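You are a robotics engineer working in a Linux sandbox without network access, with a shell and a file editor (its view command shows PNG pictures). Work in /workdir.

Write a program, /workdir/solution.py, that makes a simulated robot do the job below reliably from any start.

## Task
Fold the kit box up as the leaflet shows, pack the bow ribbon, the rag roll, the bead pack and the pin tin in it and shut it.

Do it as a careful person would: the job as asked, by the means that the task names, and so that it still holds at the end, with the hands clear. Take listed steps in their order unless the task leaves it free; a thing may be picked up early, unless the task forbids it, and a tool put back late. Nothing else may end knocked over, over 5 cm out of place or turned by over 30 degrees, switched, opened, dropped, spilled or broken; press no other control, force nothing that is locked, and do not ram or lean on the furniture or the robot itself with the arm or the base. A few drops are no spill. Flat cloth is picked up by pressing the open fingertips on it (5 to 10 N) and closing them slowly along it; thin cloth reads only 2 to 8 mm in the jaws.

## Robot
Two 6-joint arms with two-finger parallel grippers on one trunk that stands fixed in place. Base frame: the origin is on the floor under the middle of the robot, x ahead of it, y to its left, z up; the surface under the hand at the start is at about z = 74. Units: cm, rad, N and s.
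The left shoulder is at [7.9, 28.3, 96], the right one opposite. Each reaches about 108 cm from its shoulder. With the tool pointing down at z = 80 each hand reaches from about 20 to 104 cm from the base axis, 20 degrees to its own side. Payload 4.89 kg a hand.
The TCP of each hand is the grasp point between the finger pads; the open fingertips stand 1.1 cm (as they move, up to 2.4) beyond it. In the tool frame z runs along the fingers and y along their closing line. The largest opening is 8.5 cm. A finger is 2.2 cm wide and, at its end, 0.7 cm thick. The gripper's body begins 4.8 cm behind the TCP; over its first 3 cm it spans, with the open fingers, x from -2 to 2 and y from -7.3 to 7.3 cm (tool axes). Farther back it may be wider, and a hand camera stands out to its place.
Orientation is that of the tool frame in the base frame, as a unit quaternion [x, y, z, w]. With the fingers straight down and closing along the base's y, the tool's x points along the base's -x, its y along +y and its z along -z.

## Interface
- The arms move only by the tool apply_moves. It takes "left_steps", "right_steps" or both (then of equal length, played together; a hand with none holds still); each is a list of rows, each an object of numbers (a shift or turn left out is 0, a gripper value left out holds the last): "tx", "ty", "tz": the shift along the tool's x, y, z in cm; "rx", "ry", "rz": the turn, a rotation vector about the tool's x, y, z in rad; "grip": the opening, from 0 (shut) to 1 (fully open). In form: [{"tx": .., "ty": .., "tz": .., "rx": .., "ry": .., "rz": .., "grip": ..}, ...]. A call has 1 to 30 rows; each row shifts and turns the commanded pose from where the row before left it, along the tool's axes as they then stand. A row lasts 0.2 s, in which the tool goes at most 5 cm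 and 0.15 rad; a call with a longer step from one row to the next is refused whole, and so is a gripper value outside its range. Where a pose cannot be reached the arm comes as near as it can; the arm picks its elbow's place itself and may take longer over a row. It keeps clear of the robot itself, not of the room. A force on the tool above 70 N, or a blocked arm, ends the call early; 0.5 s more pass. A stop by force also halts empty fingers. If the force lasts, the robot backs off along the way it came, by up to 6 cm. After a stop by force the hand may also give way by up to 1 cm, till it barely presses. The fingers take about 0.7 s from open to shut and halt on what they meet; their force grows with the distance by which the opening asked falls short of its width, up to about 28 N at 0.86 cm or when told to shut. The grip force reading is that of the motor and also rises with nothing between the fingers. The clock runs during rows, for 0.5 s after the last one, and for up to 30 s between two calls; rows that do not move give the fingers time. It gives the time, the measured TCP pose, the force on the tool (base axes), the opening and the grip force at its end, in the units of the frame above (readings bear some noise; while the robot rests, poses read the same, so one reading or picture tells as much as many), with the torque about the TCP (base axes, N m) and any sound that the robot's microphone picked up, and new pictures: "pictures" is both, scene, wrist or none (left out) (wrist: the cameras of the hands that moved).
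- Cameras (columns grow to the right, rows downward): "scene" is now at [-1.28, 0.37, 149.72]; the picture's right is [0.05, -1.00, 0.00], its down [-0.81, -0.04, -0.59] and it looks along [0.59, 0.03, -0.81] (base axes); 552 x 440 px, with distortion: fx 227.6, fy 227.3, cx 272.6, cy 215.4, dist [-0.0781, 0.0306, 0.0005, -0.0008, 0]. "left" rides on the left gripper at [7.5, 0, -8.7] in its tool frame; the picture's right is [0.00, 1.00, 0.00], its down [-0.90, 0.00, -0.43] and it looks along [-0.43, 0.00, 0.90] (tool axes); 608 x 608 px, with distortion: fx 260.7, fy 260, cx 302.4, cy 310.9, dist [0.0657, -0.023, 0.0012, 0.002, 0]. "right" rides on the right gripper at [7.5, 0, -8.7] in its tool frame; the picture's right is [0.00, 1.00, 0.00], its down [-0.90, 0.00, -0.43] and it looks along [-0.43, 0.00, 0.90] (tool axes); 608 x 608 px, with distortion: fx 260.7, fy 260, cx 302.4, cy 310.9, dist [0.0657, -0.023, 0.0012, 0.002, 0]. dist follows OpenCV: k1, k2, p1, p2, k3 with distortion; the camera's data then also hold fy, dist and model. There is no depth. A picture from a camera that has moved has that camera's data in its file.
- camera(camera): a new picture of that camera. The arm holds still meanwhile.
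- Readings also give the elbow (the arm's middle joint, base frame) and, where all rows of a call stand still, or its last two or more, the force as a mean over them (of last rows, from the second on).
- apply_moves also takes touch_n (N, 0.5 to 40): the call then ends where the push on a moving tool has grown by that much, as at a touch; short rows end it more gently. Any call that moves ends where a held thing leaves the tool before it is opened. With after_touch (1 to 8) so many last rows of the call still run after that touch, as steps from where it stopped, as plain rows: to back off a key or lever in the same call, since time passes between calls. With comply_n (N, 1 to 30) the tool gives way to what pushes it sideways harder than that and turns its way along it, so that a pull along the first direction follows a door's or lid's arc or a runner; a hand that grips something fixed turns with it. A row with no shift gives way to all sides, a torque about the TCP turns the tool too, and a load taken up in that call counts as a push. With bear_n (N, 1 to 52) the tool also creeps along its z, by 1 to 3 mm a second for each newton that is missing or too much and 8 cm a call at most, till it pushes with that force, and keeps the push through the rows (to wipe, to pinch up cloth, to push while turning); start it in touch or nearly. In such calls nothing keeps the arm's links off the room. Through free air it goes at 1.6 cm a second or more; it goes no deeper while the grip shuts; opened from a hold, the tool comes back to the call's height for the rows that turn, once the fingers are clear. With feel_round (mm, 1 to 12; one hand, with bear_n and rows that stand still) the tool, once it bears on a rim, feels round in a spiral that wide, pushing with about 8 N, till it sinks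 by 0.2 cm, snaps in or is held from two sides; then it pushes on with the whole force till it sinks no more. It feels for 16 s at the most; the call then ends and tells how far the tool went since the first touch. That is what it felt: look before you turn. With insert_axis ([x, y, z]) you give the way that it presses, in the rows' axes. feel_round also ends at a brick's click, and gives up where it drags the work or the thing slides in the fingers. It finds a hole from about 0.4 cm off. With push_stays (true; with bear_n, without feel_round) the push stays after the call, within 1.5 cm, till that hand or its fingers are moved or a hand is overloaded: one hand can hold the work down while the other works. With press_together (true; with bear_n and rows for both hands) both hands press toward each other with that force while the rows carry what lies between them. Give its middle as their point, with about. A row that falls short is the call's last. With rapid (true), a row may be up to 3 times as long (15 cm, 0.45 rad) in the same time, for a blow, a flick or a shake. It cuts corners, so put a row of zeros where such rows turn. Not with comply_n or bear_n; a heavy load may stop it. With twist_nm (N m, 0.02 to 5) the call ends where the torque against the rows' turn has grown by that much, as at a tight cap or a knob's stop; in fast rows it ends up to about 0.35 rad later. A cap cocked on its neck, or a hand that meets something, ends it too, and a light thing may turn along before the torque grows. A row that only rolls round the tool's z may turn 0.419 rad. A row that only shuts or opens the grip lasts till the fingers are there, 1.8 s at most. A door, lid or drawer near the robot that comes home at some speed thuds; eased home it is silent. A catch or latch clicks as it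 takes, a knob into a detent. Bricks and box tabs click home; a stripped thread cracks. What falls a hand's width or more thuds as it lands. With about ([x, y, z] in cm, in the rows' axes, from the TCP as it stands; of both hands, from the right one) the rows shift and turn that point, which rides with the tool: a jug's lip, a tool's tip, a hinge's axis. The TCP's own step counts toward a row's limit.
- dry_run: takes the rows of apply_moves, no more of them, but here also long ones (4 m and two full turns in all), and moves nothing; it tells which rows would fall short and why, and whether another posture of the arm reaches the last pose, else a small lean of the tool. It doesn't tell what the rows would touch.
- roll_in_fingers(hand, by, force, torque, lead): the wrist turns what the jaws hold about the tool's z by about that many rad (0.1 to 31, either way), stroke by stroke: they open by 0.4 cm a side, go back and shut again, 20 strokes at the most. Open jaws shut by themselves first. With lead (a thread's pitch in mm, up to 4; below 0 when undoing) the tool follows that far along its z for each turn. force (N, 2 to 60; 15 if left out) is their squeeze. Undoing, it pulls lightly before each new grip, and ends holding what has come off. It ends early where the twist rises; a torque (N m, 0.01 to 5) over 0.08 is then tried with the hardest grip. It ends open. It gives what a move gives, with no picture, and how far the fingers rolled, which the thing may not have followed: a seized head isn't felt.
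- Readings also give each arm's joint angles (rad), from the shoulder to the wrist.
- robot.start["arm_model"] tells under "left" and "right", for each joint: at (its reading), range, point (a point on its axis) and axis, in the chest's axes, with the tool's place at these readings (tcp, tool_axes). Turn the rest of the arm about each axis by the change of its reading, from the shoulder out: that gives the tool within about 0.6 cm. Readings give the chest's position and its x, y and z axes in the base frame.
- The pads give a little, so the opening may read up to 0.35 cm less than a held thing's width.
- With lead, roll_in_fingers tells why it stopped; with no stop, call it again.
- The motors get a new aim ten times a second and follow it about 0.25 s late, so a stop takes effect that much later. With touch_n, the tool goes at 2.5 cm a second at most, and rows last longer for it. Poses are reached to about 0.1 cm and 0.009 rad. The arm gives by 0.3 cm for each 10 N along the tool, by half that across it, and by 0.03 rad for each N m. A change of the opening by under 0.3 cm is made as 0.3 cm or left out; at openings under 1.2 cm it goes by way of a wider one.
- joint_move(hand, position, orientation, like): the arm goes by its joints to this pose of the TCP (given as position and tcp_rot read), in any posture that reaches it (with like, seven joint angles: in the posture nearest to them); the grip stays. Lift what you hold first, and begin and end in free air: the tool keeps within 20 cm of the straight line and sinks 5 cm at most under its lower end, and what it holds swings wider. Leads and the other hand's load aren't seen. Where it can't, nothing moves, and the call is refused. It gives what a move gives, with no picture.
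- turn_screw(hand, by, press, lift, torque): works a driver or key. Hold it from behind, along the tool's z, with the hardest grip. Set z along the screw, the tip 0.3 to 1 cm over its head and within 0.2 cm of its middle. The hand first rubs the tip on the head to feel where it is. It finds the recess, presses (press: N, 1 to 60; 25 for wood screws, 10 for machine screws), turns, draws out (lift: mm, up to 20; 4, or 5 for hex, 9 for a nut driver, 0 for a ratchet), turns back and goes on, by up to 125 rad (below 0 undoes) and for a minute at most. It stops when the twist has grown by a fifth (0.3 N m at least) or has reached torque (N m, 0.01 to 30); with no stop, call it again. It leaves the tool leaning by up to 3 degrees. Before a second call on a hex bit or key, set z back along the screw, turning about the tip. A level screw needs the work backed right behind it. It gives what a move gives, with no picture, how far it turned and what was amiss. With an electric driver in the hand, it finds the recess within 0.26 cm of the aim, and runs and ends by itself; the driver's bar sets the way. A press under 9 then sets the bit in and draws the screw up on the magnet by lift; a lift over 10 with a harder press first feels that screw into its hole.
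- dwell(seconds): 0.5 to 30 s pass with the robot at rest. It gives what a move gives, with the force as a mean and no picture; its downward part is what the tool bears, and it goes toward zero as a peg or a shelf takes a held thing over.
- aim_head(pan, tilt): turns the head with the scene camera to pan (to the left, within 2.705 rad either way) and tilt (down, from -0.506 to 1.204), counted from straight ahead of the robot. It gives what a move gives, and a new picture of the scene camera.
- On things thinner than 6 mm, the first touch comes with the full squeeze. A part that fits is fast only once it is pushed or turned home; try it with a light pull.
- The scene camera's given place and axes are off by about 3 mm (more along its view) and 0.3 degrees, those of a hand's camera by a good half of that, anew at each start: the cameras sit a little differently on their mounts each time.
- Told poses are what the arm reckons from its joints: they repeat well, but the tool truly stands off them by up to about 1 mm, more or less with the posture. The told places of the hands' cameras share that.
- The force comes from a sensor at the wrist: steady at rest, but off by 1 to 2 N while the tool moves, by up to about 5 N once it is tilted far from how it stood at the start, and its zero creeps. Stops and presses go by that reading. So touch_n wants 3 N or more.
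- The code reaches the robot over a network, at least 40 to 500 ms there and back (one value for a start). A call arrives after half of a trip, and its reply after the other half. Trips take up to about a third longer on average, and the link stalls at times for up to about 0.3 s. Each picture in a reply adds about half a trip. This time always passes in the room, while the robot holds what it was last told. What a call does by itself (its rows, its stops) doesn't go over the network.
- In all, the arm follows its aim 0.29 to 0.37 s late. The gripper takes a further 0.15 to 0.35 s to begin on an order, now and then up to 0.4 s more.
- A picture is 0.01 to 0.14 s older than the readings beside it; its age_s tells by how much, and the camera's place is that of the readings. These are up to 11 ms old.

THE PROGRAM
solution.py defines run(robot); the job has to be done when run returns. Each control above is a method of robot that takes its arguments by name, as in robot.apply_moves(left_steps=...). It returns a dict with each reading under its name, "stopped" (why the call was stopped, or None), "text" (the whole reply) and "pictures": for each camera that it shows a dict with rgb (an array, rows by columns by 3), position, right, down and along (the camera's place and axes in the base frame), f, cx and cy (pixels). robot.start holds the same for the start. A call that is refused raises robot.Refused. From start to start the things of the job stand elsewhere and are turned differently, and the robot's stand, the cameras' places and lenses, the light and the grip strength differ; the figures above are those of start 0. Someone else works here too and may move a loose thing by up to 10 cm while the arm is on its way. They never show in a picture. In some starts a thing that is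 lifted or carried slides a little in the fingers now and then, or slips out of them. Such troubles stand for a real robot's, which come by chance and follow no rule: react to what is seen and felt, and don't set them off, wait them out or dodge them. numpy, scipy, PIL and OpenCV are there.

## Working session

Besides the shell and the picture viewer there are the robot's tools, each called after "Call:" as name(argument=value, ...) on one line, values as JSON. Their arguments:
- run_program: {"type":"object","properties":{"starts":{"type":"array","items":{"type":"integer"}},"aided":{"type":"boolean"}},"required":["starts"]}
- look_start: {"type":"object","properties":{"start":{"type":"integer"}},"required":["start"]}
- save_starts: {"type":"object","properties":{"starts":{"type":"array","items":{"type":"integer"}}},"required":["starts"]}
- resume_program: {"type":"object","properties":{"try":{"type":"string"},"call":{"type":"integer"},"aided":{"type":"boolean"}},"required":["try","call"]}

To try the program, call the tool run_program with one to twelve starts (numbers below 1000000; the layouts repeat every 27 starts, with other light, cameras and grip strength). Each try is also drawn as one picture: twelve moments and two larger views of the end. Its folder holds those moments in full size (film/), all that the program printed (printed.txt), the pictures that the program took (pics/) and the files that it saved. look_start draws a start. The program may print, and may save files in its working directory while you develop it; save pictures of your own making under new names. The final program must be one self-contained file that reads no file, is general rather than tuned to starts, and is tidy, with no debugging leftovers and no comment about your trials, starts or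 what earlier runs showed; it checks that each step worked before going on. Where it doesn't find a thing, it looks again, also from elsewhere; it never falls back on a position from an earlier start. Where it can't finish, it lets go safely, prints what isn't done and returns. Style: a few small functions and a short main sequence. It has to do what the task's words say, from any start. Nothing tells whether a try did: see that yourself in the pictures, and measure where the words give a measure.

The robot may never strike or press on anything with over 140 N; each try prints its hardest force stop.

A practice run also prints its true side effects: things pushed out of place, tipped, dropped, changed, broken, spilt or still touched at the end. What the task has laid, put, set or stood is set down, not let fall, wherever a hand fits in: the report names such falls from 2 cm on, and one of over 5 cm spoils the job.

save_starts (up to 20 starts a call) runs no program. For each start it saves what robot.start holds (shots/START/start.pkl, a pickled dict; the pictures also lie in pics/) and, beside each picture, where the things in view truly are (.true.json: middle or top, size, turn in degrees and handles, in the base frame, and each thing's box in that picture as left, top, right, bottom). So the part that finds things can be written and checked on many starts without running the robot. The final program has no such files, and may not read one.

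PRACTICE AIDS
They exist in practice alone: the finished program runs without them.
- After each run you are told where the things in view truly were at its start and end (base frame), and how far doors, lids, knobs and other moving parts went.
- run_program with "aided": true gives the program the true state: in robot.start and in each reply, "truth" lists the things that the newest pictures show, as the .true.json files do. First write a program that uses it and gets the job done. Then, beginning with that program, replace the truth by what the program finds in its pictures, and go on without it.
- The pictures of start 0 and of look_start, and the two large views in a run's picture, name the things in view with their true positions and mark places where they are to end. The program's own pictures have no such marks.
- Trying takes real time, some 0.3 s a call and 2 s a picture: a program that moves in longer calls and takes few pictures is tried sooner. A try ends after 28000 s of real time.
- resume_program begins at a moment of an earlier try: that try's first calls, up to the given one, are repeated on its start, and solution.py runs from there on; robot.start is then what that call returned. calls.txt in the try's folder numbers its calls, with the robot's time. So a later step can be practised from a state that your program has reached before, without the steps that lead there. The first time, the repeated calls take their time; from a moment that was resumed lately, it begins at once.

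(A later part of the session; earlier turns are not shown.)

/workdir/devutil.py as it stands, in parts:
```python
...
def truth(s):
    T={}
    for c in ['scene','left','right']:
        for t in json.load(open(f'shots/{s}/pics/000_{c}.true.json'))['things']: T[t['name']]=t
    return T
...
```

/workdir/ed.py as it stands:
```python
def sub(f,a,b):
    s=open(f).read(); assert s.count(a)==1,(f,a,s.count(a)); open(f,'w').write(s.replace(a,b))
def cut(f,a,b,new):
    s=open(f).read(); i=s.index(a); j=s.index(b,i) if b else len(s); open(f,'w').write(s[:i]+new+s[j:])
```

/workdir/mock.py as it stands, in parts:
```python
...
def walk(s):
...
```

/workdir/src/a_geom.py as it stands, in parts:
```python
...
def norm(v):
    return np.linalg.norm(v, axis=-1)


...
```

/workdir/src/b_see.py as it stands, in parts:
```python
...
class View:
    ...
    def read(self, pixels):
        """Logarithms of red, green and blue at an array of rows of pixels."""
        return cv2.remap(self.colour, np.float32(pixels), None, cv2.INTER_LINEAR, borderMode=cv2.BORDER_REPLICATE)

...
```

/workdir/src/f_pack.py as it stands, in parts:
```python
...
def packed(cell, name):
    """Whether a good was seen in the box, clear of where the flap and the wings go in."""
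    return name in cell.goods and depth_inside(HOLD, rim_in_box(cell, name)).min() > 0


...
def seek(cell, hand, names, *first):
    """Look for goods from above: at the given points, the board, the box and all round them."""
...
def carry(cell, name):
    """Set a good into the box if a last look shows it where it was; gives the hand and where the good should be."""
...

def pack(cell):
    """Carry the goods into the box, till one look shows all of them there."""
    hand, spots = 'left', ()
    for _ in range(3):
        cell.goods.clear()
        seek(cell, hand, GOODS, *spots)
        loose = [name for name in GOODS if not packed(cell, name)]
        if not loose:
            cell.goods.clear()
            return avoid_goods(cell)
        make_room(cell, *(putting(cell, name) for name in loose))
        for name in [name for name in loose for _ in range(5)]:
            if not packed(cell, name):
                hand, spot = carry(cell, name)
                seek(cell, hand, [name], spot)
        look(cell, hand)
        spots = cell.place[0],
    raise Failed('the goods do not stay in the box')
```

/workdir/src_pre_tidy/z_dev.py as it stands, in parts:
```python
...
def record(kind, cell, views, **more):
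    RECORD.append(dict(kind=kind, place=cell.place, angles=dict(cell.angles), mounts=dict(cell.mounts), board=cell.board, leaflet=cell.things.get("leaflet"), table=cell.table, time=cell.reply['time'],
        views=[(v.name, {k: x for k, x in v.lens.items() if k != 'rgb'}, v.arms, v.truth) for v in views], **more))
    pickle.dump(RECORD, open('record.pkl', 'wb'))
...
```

View /workdir/m1.png

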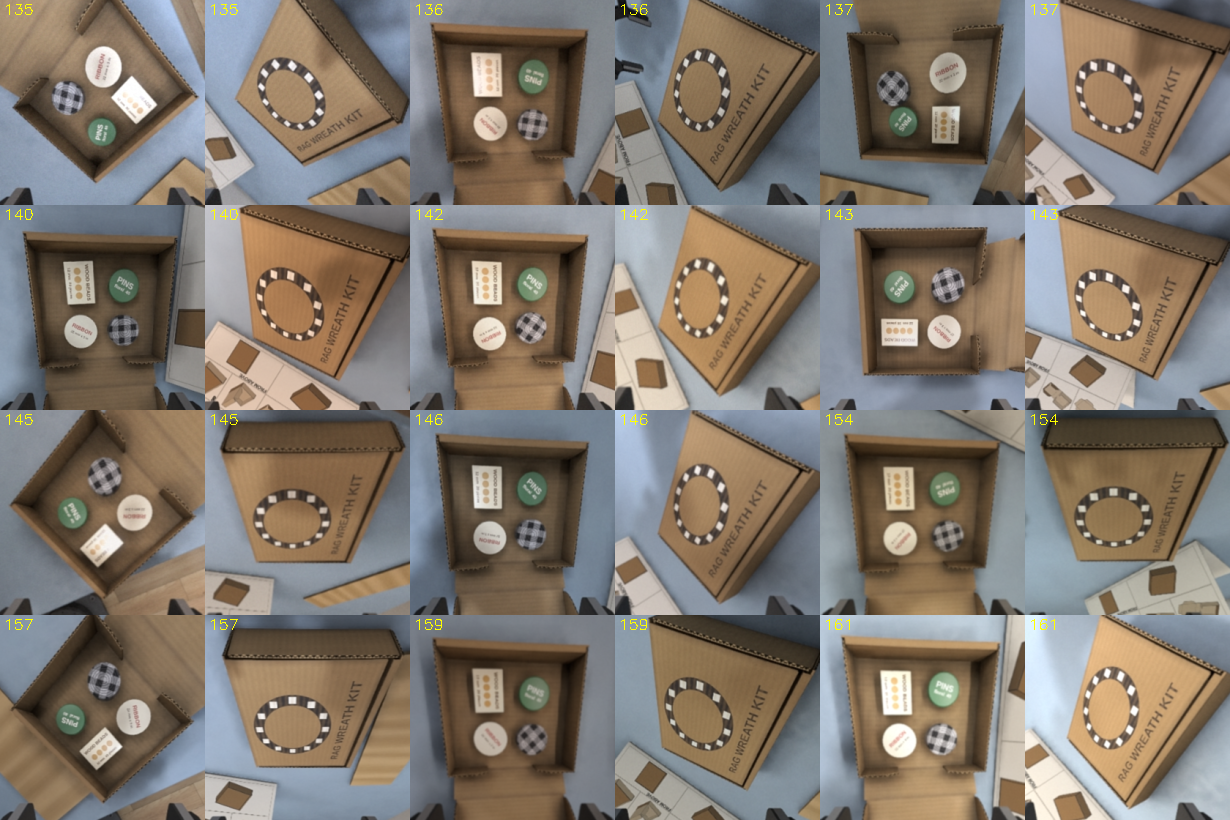

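```bash
cd /workdir; awk -F'[][]' '$2>1780 && $2<2010' runs/105_start137/log.txt | grep -v 'transfer [0-9]* stopped in row . (.* hand): the force on the tool changed' | cut -c1-200; echo; awk -F'[][]' '$2>1690 && $2<1800' runs/105_start136/log.txt | cut -c1-260; grep -E 'held thing|thud' runs/103_start*/log.txt | cut -c1-200; cat pic.py
```

```text
[1825]        ba=31 rbe=90 moved 0.2 0.2 0.2 s 0.77 
[1840]    goods seek pac, tin, rib, rol
[1855]    goods carry rol, rib
[1873] transfer right 5.4 gap 5.3 high 0.0 [-0.1 -0.8  1.9]
[1876]    goods carry rib*
[1882]    goods carry rol
[1894]    ! right transfer 1627 heard: thud | stopped in row 25 (right hand): the held thing left the tool; the commanded pose is now the measured one [0.5 0.7 0.6]
[1894] transfer right 5.2 gap 3.8 high 7.7 [ 0.4 -0.8  0.6]
[1896]    goods carry rib*, rol*
[1907]    goods carry tin, pac
[1912]    ! right carry 1645 stopped in row 3 (right hand): the force on the tool changed by as much as was asked; the commanded pose now lies on the row's line, as far along as the tool got [0.7 0.2 
[1915]    goods carry tin, pac
[1918]    goods carry tin, pac
[1935] transfer right 4.4 gap 4.3 high -0.0 [-0.6 -1.   1.1]
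[1937]    goods carry rib*, pac*
[1948]    goods carry tin
[1963] transfer right 5.0 gap 5.0 high -0.2 [-0.8 -0.5  4. ]
[1965]    goods carry rib*, rol*, pac*, tin*
[1974]         moved -0.0 -0.0 0.0 s 0.80 
[1977]    goods seek rib*, tin*, pac*, rol*
[1982] raise_lid right room 2.5 cost 0.3

[1694]    goods carry pac, tin, rol
[1711]    ! right transfer 1629 stopped in row 1 (right hand): the force on the tool changed by as much as was asked; the commanded pose now lies on the row's line, as far along as the tool got [0.1 0.1 0.9]
[1711] transfer right 5.2 gap 5.2 high 0.0 [-0.1 -0.1  0.9]
[1714]    goods carry rib*, rol*
[1721]    goods carry tin, pac
[1726]    ! right carry 1645 stopped in row 3 (right hand): the force on the tool changed by as much as was asked; the commanded pose now lies on the row's line, as far along as the tool got [-0.5  0.3  1.2]
[1729]    goods carry tin, pac
[1733]    goods carry tin, pac
[1751]    ! right transfer 1629 stopped in row 1 (right hand): the force on the tool changed by as much as was asked; the commanded pose now lies on the row's line, as far along as the tool got [-0.2 -0.1  1.3]
[1751] transfer right 4.4 gap 4.2 high 0.1 [0.2 0.1 1.3]
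[1754]    goods carry rib*, pac*
[1762]    goods carry tin
[1779]    ! right transfer 1629 stopped in row 1 (right hand): the force on the tool changed by as much as was asked; the commanded pose now lies on the row's line, as far along as the tool got [-0.5  0.5  0.2]
[1779] transfer right 5.0 gap 5.0 high -0.0 [ 0.6 -0.4  0.2]
[1781]    goods carry rol*, pac*, tin*
[1793]        lbe=90 moved 0.1 0.1 0.0 s 0.75 
[1797]    goods seek rib*, pac*, tin*, rol*
runs/103_start122/log.txt:[2355]    ! left transfer 1576 stopped in row 6 (left hand): the held thing left the tool; the commanded pose is now the measured one [0.  0.1 0.4]
"""python3 pic.py RUN t0 t1 -> numbers of pictures taken between these times"""
import sys,glob,pickle,json,numpy as np
d=glob.glob(f'runs/{sys.argv[1]}*')[0]; t0,t1=map(float,sys.argv[2:4])
cams={f:np.array(json.load(open(f))['position']) for f in sorted(glob.glob(d+'/pics/*.json')) if 'true' not in f}
seen=set()
for r in pickle.load(open(d+'/record.pkl','rb')):
    if t0<=r['time']<=t1:
        out=[]
        for v in r['views']:
            out.append('|'.join(f.split('/')[-1][:-5].split('_')[0] for f,p in cams.items() if np.abs(p-v[1]['position']).max()<0.011))
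        print('%.0f'%r['time'],r['kind'],*out)
```

```bash
cd /workdir; python3 - <<'E'
import glob,re,pickle,numpy as np
from devutil import truth
for f in sorted(glob.glob('runs/*/log.txt')):
    L=open(f).read().split('\n')
    for i,l in enumerate(L):
        m=re.search(r'moved (\S+) (\S+) (\S+) s',l)
        if (m and np.hypot(float(m[1]),float(m[2]))>4.5) or 'jump' in l or 'glance' in l: print(f[5:-8],l[:110])
E
echo; python3 - <<'E'
import glob,pickle,numpy as np
from devutil import truth
np.set_printoptions(precision=1, suppress=True)
for f in sorted(glob.glob('runs/10[35]_*/record.pkl')):
    s=int(f.split('start')[1].split('/')[0]); T=truth(s%27); R=pickle.load(open(f,'rb'))
    g=[r for r in R if r['kind']=='goods'][0]['goods']
    print(s,'box %.1f'%np.linalg.norm(R[0]['place'][0][:2]-T['kit box']['centre'][:2]),'goods',[round(float(np.linalg.norm(p[0][:2]-T[n]['centre'][:2])),1) for n,p in g.items() if n in T],end=' | ')
E
```

```text
084_start31 [935]        fr=18 to=26 in=25 moved -0.1 6.3 1.2 s 0.32 0.66 || to:26/46 in:25/8
084_start31 [1009]        fr=16 to=24 in=24 moved -0.2 6.3 0.1 s 0.35 0.69 || to:24/41 in:24/7
084_start31 [1086]        fr=16 to=24 in=24 moved -0.4 6.2 0.5 s 0.32 0.69 || to:24/42 in:24/8
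084_start33 [995]        fr=42 to=16 in=16 moved -0.3 4.9 1.2 s 0.37 0.69 || to:16/26 in:16/7 ls:72/76
084_start33 [1102]        fr=26 to=93 in=89 moved -0.4 6.6 1.3 s 0.34 0.66 || to:93/36 in:89/7 ls:72/77
084_start43 [1554]    goods carry rol err [-9.6  0.4] jump 9.5, rib
084_start43 [1859]        ba=15 li=48 fl=78 moved -0.2 -7.6 -0.3 s 0.37 0.78 ||  OFF [-0.3 -3.4 -4.9]
084_start43 [1969]        ba=14 li=50 fl=84 moved 0.2 -8.6 7.4 s 0.36 0.79 
084_start43 [2083]        ba=15 li=50 fl=86 moved 0.2 -8.6 5.6 s 0.35 0.80 
084_start47 [1408]    goods carry rol err [-6.6 -4.1] jump 7.4, rib
084_start48 [1002]        fr=14 to=53 in=52 moved -0.0 6.0 -0.2 s 0.30 0.57 || to:53/31 in:52/74 lfe:93/85 rs:78/86 rfe:91
088_start30 [417]    glance says moved [0.1 0.3]
088_start31 [1002]        fr=30 to=24 in=24 lbe=93 moved -0.2 4.6 0.4 s 0.37 0.66 || fr:30/26 to:24/48 in:24/4
088_start33 [371]    glance says moved [-0.1 -0.1]
088_start36 [1097]        fr=45 to=50 in=52 rfe=84 moved -0.1 8.6 0.8 s 0.31 0.70 || to:50/41 in:52/63 lfe:90/86
088_start36 [1182]        fr=45 to=52 in=53 rfe=90 rbe=87 moved -0.6 8.3 1.9 s 0.32 0.68 || to:52/41 in:53/63 rbe:87/91
088_start36 [1285]        fr=44 to=53 in=53 rfe=92 moved 0.0 8.5 -0.2 s 0.31 0.68 || to:53/41 in:53/63
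088_start43 [1988]    goods carry pac, tin jump 1.3, rol
088_start45 [1192]    glance says moved [ 0.2 -0.1]
088_start46 [2185]    glance says moved [ 0.2 -1.1]
088_start46 [2237]    glance says moved [-0.3 -1.2]
088_start49 [1806]        rw=28 moved -6.7 -1.2 5.5 s 0.24 0.78 
088_start52 [1815]    glance says moved [-0.3 -4. ]
096_start54 [880]    glance says moved [-0.1 -0.1]
096_start54 [1518]    glance says moved [-0.1 -0.1]
096_start56 [217]    glance says moved [-0.2 -0.3]
096_start56 [499]    glance says moved [-0.2 -0.2]
096_start56 [561]    glance says moved [-0.1 -0.1]
096_start59 [391]    glance says moved [0.3 0.1]
096_start59 [2067]        ba=39 li=51 fl=74 lbe=93 rbe=93 moved -0.2 -9.4 0.1 s 0.34 0.79 
096_start59 [2190]        ba=46 li=49 fl=81 moved 0.2 -8.4 5.5 s 0.28 0.77 ||  OFF [-0.  -2.6  0.1]
096_start59 [2275]    glance says moved [-1.   7.3]
096_start59 [2290]        ba=45 li=47 fl=77 moved 0.8 -8.7 0.8 s 0.41 0.77 
096_start59 [2434]    glance says moved [-0.7  5.2]
096_start59 [2458]        ba=50 li=53 fl=85 moved -0.5 -6.3 6.3 s 0.42 0.77 || lbe:102/94 rbe:102/94
096_start61 [1985]        ba=43 li=46 fl=82 lbe=93 rw=90 moved -0.4 -9.6 -0.6 s 0.32 0.69 || ba:43/38 li:46/52 fl:82/75 lw
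096_start61 [2103]        ba=40 li=52 fl=81 lw=88 rw=87 rbe=93 moved 0.2 -9.3 1.4 s 0.32 0.75 
096_start61 [2264]        ba=35 li=39 fl=81 lw=86 rw=84 moved 0.3 -9.6 2.1 s 0.30 0.74 || fl:81/76
096_start61 [2381]        ba=90 li=89 fl=39 rw=79 moved -0.3 -9.5 0.3 s 0.27 0.65 || ba:90/36 li:89/42 fl:39/82 rw:79/85
103_start109 [78]    glance says moved None
103_start111 [473]    glance says moved None
103_start112 [1329]    glance says moved None
103_start122 [409]        ls=20 moved 4.8 -0.0 -0.0 s 0.27 0.75 
103_start124 [312]    glance says moved None
103_start125 [173]    glance says moved None

109 box 0.9 goods [0.0, 0.3, 0.3, 0.5] | 111 box 1.4 goods [0.1, 0.2, 0.1] | 112 box 0.5 goods [0.1, 0.3, 0.3, 0.4] | 114 box 0.5 goods [0.1, 0.2, 0.2, 0.4] | 117 box 0.8 goods [0.1, 0.2, 0.2, 1.0] | 121 box 0.8 goods [0.2, 0.4, 0.3, 0.1] | 122 box 0.9 goods [0.8, 1.2, 1.7, 2.0] | 123 box 0.1 goods [0.3, 0.3, 0.3, 0.8] | 124 box 1.3 goods [0.2, 0.2, 0.2, 0.1] | 125 box 0.5 goods [0.1, 0.3, 0.3, 0.5] | 126 box 1.1 goods [0.2, 0.3, 0.4, 0.2] | 128 box 0.3 goods [0.1, 0.2, 0.2, 0.2] | 135 box 0.1 goods [0.6, 0.9, 0.1, 0.8] | 136 box 0.9 goods [0.4, 0.3, 0.3, 0.2] | 137 box 0.6 goods [0.2, 0.4, 0.3, 0.3] | 140 box 0.7 goods [0.1, 0.2, 0.4, 0.3] | 142 box 0.6 goods [0.5, 0.1, 0.1, 1.1] | 143 box 1.6 goods [0.0, 0.2, 0.4, 0.4] | 145 box 1.0 goods [0.2, 0.2, 0.3, 0.4] | 146 box 1.1 goods [0.2, 0.0, 0.6, 0.5] | 154 box 1.0 goods [0.3, 0.4, 0.1, 0.3] | 157 box 0.4 goods [0.4, 0.2, 0.4, 0.2] | 159 box 0.8 goods [0.3, 0.1, 0.2, 0.3] | 161 box 0.4 goods [0.2, 0.4, 0.0, 0.5] | 
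```

```bash
cd /workdir; python3 - <<'E'
import glob,pickle,numpy as np
np.set_printoptions(precision=1, suppress=True)
for f in sorted(glob.glob('runs/10[35]_*/record.pkl')+glob.glob('runs/0[89][468]_*/record.pkl')):
    R=pickle.load(open(f,'rb')); last={}; out=[]
    for r in R:
        if r['kind']!='goods': continue
        for n,p in r['goods'].items():
            inbox=np.linalg.norm((p[0]-r['place'][0])[:2])<11
            if n in last and not inbox and np.linalg.norm((p[0]-last[n])[:2])>1.5: out.append('%s %.1f at %.0f'%(n,np.linalg.norm((p[0]-last[n])[:2]),r['time']))
            last[n]=p[0]
    if out: print(f[5:-11],out)
E
grep -c 'transfer [lr]' runs/10[35]_*/log.txt | tr '\n' ' '; grep -A3 'glance says' runs/103_*/log.txt | grep ' s 0' | cut -c1-120
```

```text
084_start30 ['bead pack 3.1 at 1628']
084_start43 ['rag roll 9.5 at 1554', 'rag roll 10.0 at 1590']
084_start47 ['rag roll 7.4 at 1408', 'rag roll 8.1 at 1441']
103_start122 ['pin tin 2.2 at 2357']
103_start123 ['rag roll 2.9 at 1684']
103_start124 ['bead pack 3.2 at 1764']
105_start135 ['rag roll 5.4 at 1680']
105_start136 ['bead pack 5.5 at 1729']
105_start137 ['bead pack 6.8 at 1915']
runs/103_start109/log.txt:4 runs/103_start111/log.txt:4 runs/103_start112/log.txt:4 runs/103_start114/log.txt:4 runs/103_start117/log.txt:4 runs/103_start121/log.txt:4 runs/103_start122/log.txt:5 runs/103_start123/log.txt:4 runs/103_start124/log.txt:4 runs/103_start125/log.txt:4 runs/103_start126/log.txt:4 runs/103_start128/log.txt:4 runs/105_start135/log.txt:5 runs/105_start136/log.txt:4 runs/105_start137/log.txt:4 runs/105_start140/log.txt:4 runs/105_start142/log.txt:4 runs/105_start143/log.txt:4 runs/105_start145/log.txt:4 runs/105_start146/log.txt:4 runs/105_start154/log.txt:4 runs/105_start157/log.txt:4 runs/105_start159/log.txt:4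 runs/105_start161/log.txt:4 runs/103_start109/log.txt-[87]         moved 0.3 0.0 -0.0 s 0.76 
runs/103_start109/log.txt-[114]        rs=8 moved -0.7 0.1 -0.6 s 0.78 
runs/103_start111/log.txt-[484]         moved -0.1 -0.2 0.1 s 0.75 
runs/103_start111/log.txt-[513]        rs=19 moved -0.7 0.2 -0.2 s 0.73 
runs/103_start112/log.txt-[1339]         moved 0.1 0.2 -0.2 s 0.78 
runs/103_start112/log.txt-[1383]        rw=22 moved -0.9 -0.1 0.8 s 0.78 
runs/103_start124/log.txt-[321]         moved -0.5 0.0 -0.3 s 0.74 
runs/103_start124/log.txt-[354]        rs=20 moved -0.7 0.0 -0.4 s 0.73 
runs/103_start125/log.txt-[182]         moved -0.1 0.0 -0.0 s 0.69 
runs/103_start125/log.txt-[246]        ls=86 lfe=-8 lbe=-8 moved 0.0 0.2 0.4 s 0.68 
```

```bash
cd /workdir; python3 - <<'E'
from ed import *
f='src/f_pack.py'
sub(f,'''def pack(cell):
    """Carry the goods into the box, till one look shows all of them there."""
''','''def stow(cell, hand, name):
    """Carry a good till it is seen in the box; gives the hand that is nearest to the box."""
    for _ in range(5):
        if not packed(cell, name):
            hand, spot = carry(cell, name)
            seek(cell, hand, [name], spot)
    return hand


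def pack(cell):
    """Stow the goods till one look shows all in the box; one that is hemmed in waits for the next round."""
''')
sub(f,'''        for name in [name for name in loose for _ in range(5)]:
            if not packed(cell, name):
                hand, spot = carry(cell, name)
                seek(cell, hand, [name], spot)
''','''        for name in loose:
            with contextlib.suppress(Failed):
                hand = stow(cell, hand, name)
''')
E
python3 t42.py src; cat o1.txt; cat src/[a-g]_*.py > solution.py; python3 -c "import solution"; rm -rf __pycache__; wc -l solution.py; grep -nE 'open\(|pickle|truth|print\(|start [0-9]|trial' solution.py; python3 - <<'E'
import ast,re
s=open('/workdir/solution.py').read(); t=ast.parse(s)
names=[n.name for n in ast.walk(t) if isinstance(n,(ast.FunctionDef,ast.ClassDef))]+[x.id for n in t.body if isinstance(n,ast.Assign) for g in n.targets for x in ast.walk(g) if isinstance(x,ast.Name)]+[a.asname or a.name for n in t.body if isinstance(n,(ast.Import,ast.ImportFrom)) for a in n.names]
print('unused',[n for n in names if len(re.findall(r'\b'+n+r'\b',s))<2])
print(sorted(((n.end_lineno-n.lineno+1,n.name) for n in ast.walk(t) if isinstance(n,ast.FunctionDef)),reverse=True)[:8])
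E
```

```text
0 735343.5685; 1 1103097.2948; 12 1802535.1794; 22 2546283.5044; 13225.94430
0 735343.5685; 1 1103097.2948; 12 1802535.1794; 22 2546283.5044; 13225.94430
1725 solution.py
780:    trial = {**angles, name: angle}
782:        trial['top'] = angle
784:        trial['lid'] += angles['back'] - angle
785:    return trial
788:def best_trial(views, place, name, trials, spread):
790:    scores = [(support(views, place, angles, family(name), spread) - 0.45).sum() - cost for cost, angles in trials]
791:    return trials[np.argmax(scores)][1]
799:    trials = [(cost, bent(angles, name, angle)) for cost, angle in zip(costs, bends) if cost < 7]
800:    return best_trial(views, place, name, [(0, angles)] + trials, 2)
805:    trials = [(0, bent({**angles, wall: a}, leaf, b)) for a in range(2, 96, 4) for b in range(0, min(a + 50, 98), 2)]
806:    return best_trial(views, place, wall, trials, 3)
1723:            print(f'Stopped because {reason}. Not done:', ', '.join(name for name, _, _ in steps[k:]))
unused []
[(26, 'refine'), (25, 'route'), (23, 'sighted'), (22, 'arm_spheres'), (21, 'fold_ear'), (21, 'box_panels'), (20, 'fold_up'), (20, 'carry')]
```

```bash
cd /workdir; sed -i 's/best_trial/best_guess/g; s/\btrials\b/guesses/g; s/\btrial\b/guess/g' src/d_fit.py; python3 t42.py src; cat src/[a-g]_*.py > solution.py; python3 -c "import solution"; rm -rf __pycache__; awk 'length($0) > 120' solution.py; cp solution.py final_candidate.py; md5sum solution.py; tail -45 solution.py
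```

```text
0 735343.5685; 1 1103097.2948; 12 1802535.1794; 22 2546283.5044; 13225.94430
253854f43d8125c4546cf6253386b52f  solution.py

# ---------------------------------------------------------------- the job

def stand_clear(cell):
    """Open both hands and take them away."""
    for hand in SIDE:
        tip, R, gap = cell.aim[hand]
        if tip[2] < TABLE + 20:
            free = tip, R, min(gap + 2, 8.5)
            cell.move(hand, [free] * 4 + [backed(free, 8)], step=2)
    for hand in SIDE:
        path = cell.route(hand, parking(hand, 25))
        if path:
            cell.move(hand, path)


def persist(cell, step, details):
    """Do a step; after a failure stand back, look again and take it up anew."""
    for tries_left in (2, 1, 0):
        try:
            if tries_left < 2:
                stand_clear(cell)
                if step is not survey:
                    look(cell, 'right')
            return step(cell, *details)
        except (Failed, cell.robot.Refused):
            if not tries_left:
                raise


def run(robot):
    cell = Cell(robot)
    steps = [('find the kit', survey, ()), ('raise the sides', raise_sides, ())]
    steps += [(f'turn the {name} in', fold_ear, (name,)) for name in EARS]
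    steps += [('roll the front wall in', roll_in, ())]
    steps += [(f'raise the {name}', fold_up, (name, 88, 146, 0.5, 168)) for name in WINGS]
    steps += [('bend the flap', fold_up, ('flap', 58, 132, 0.5, 0)), ('raise the back wall', tip_over, ('back', 28)),
              ('pack the goods', pack, ()), ('shut the lid', shut_lid, ())]
    for k, (_, step, details) in enumerate(steps):
        try:
            persist(cell, step, details)
        except (Failed, robot.Refused) as reason:
            print(f'Stopped because {reason}. Not done:', ', '.join(name for name, _, _ in steps[k:]))
            break
    stand_clear(cell)
```

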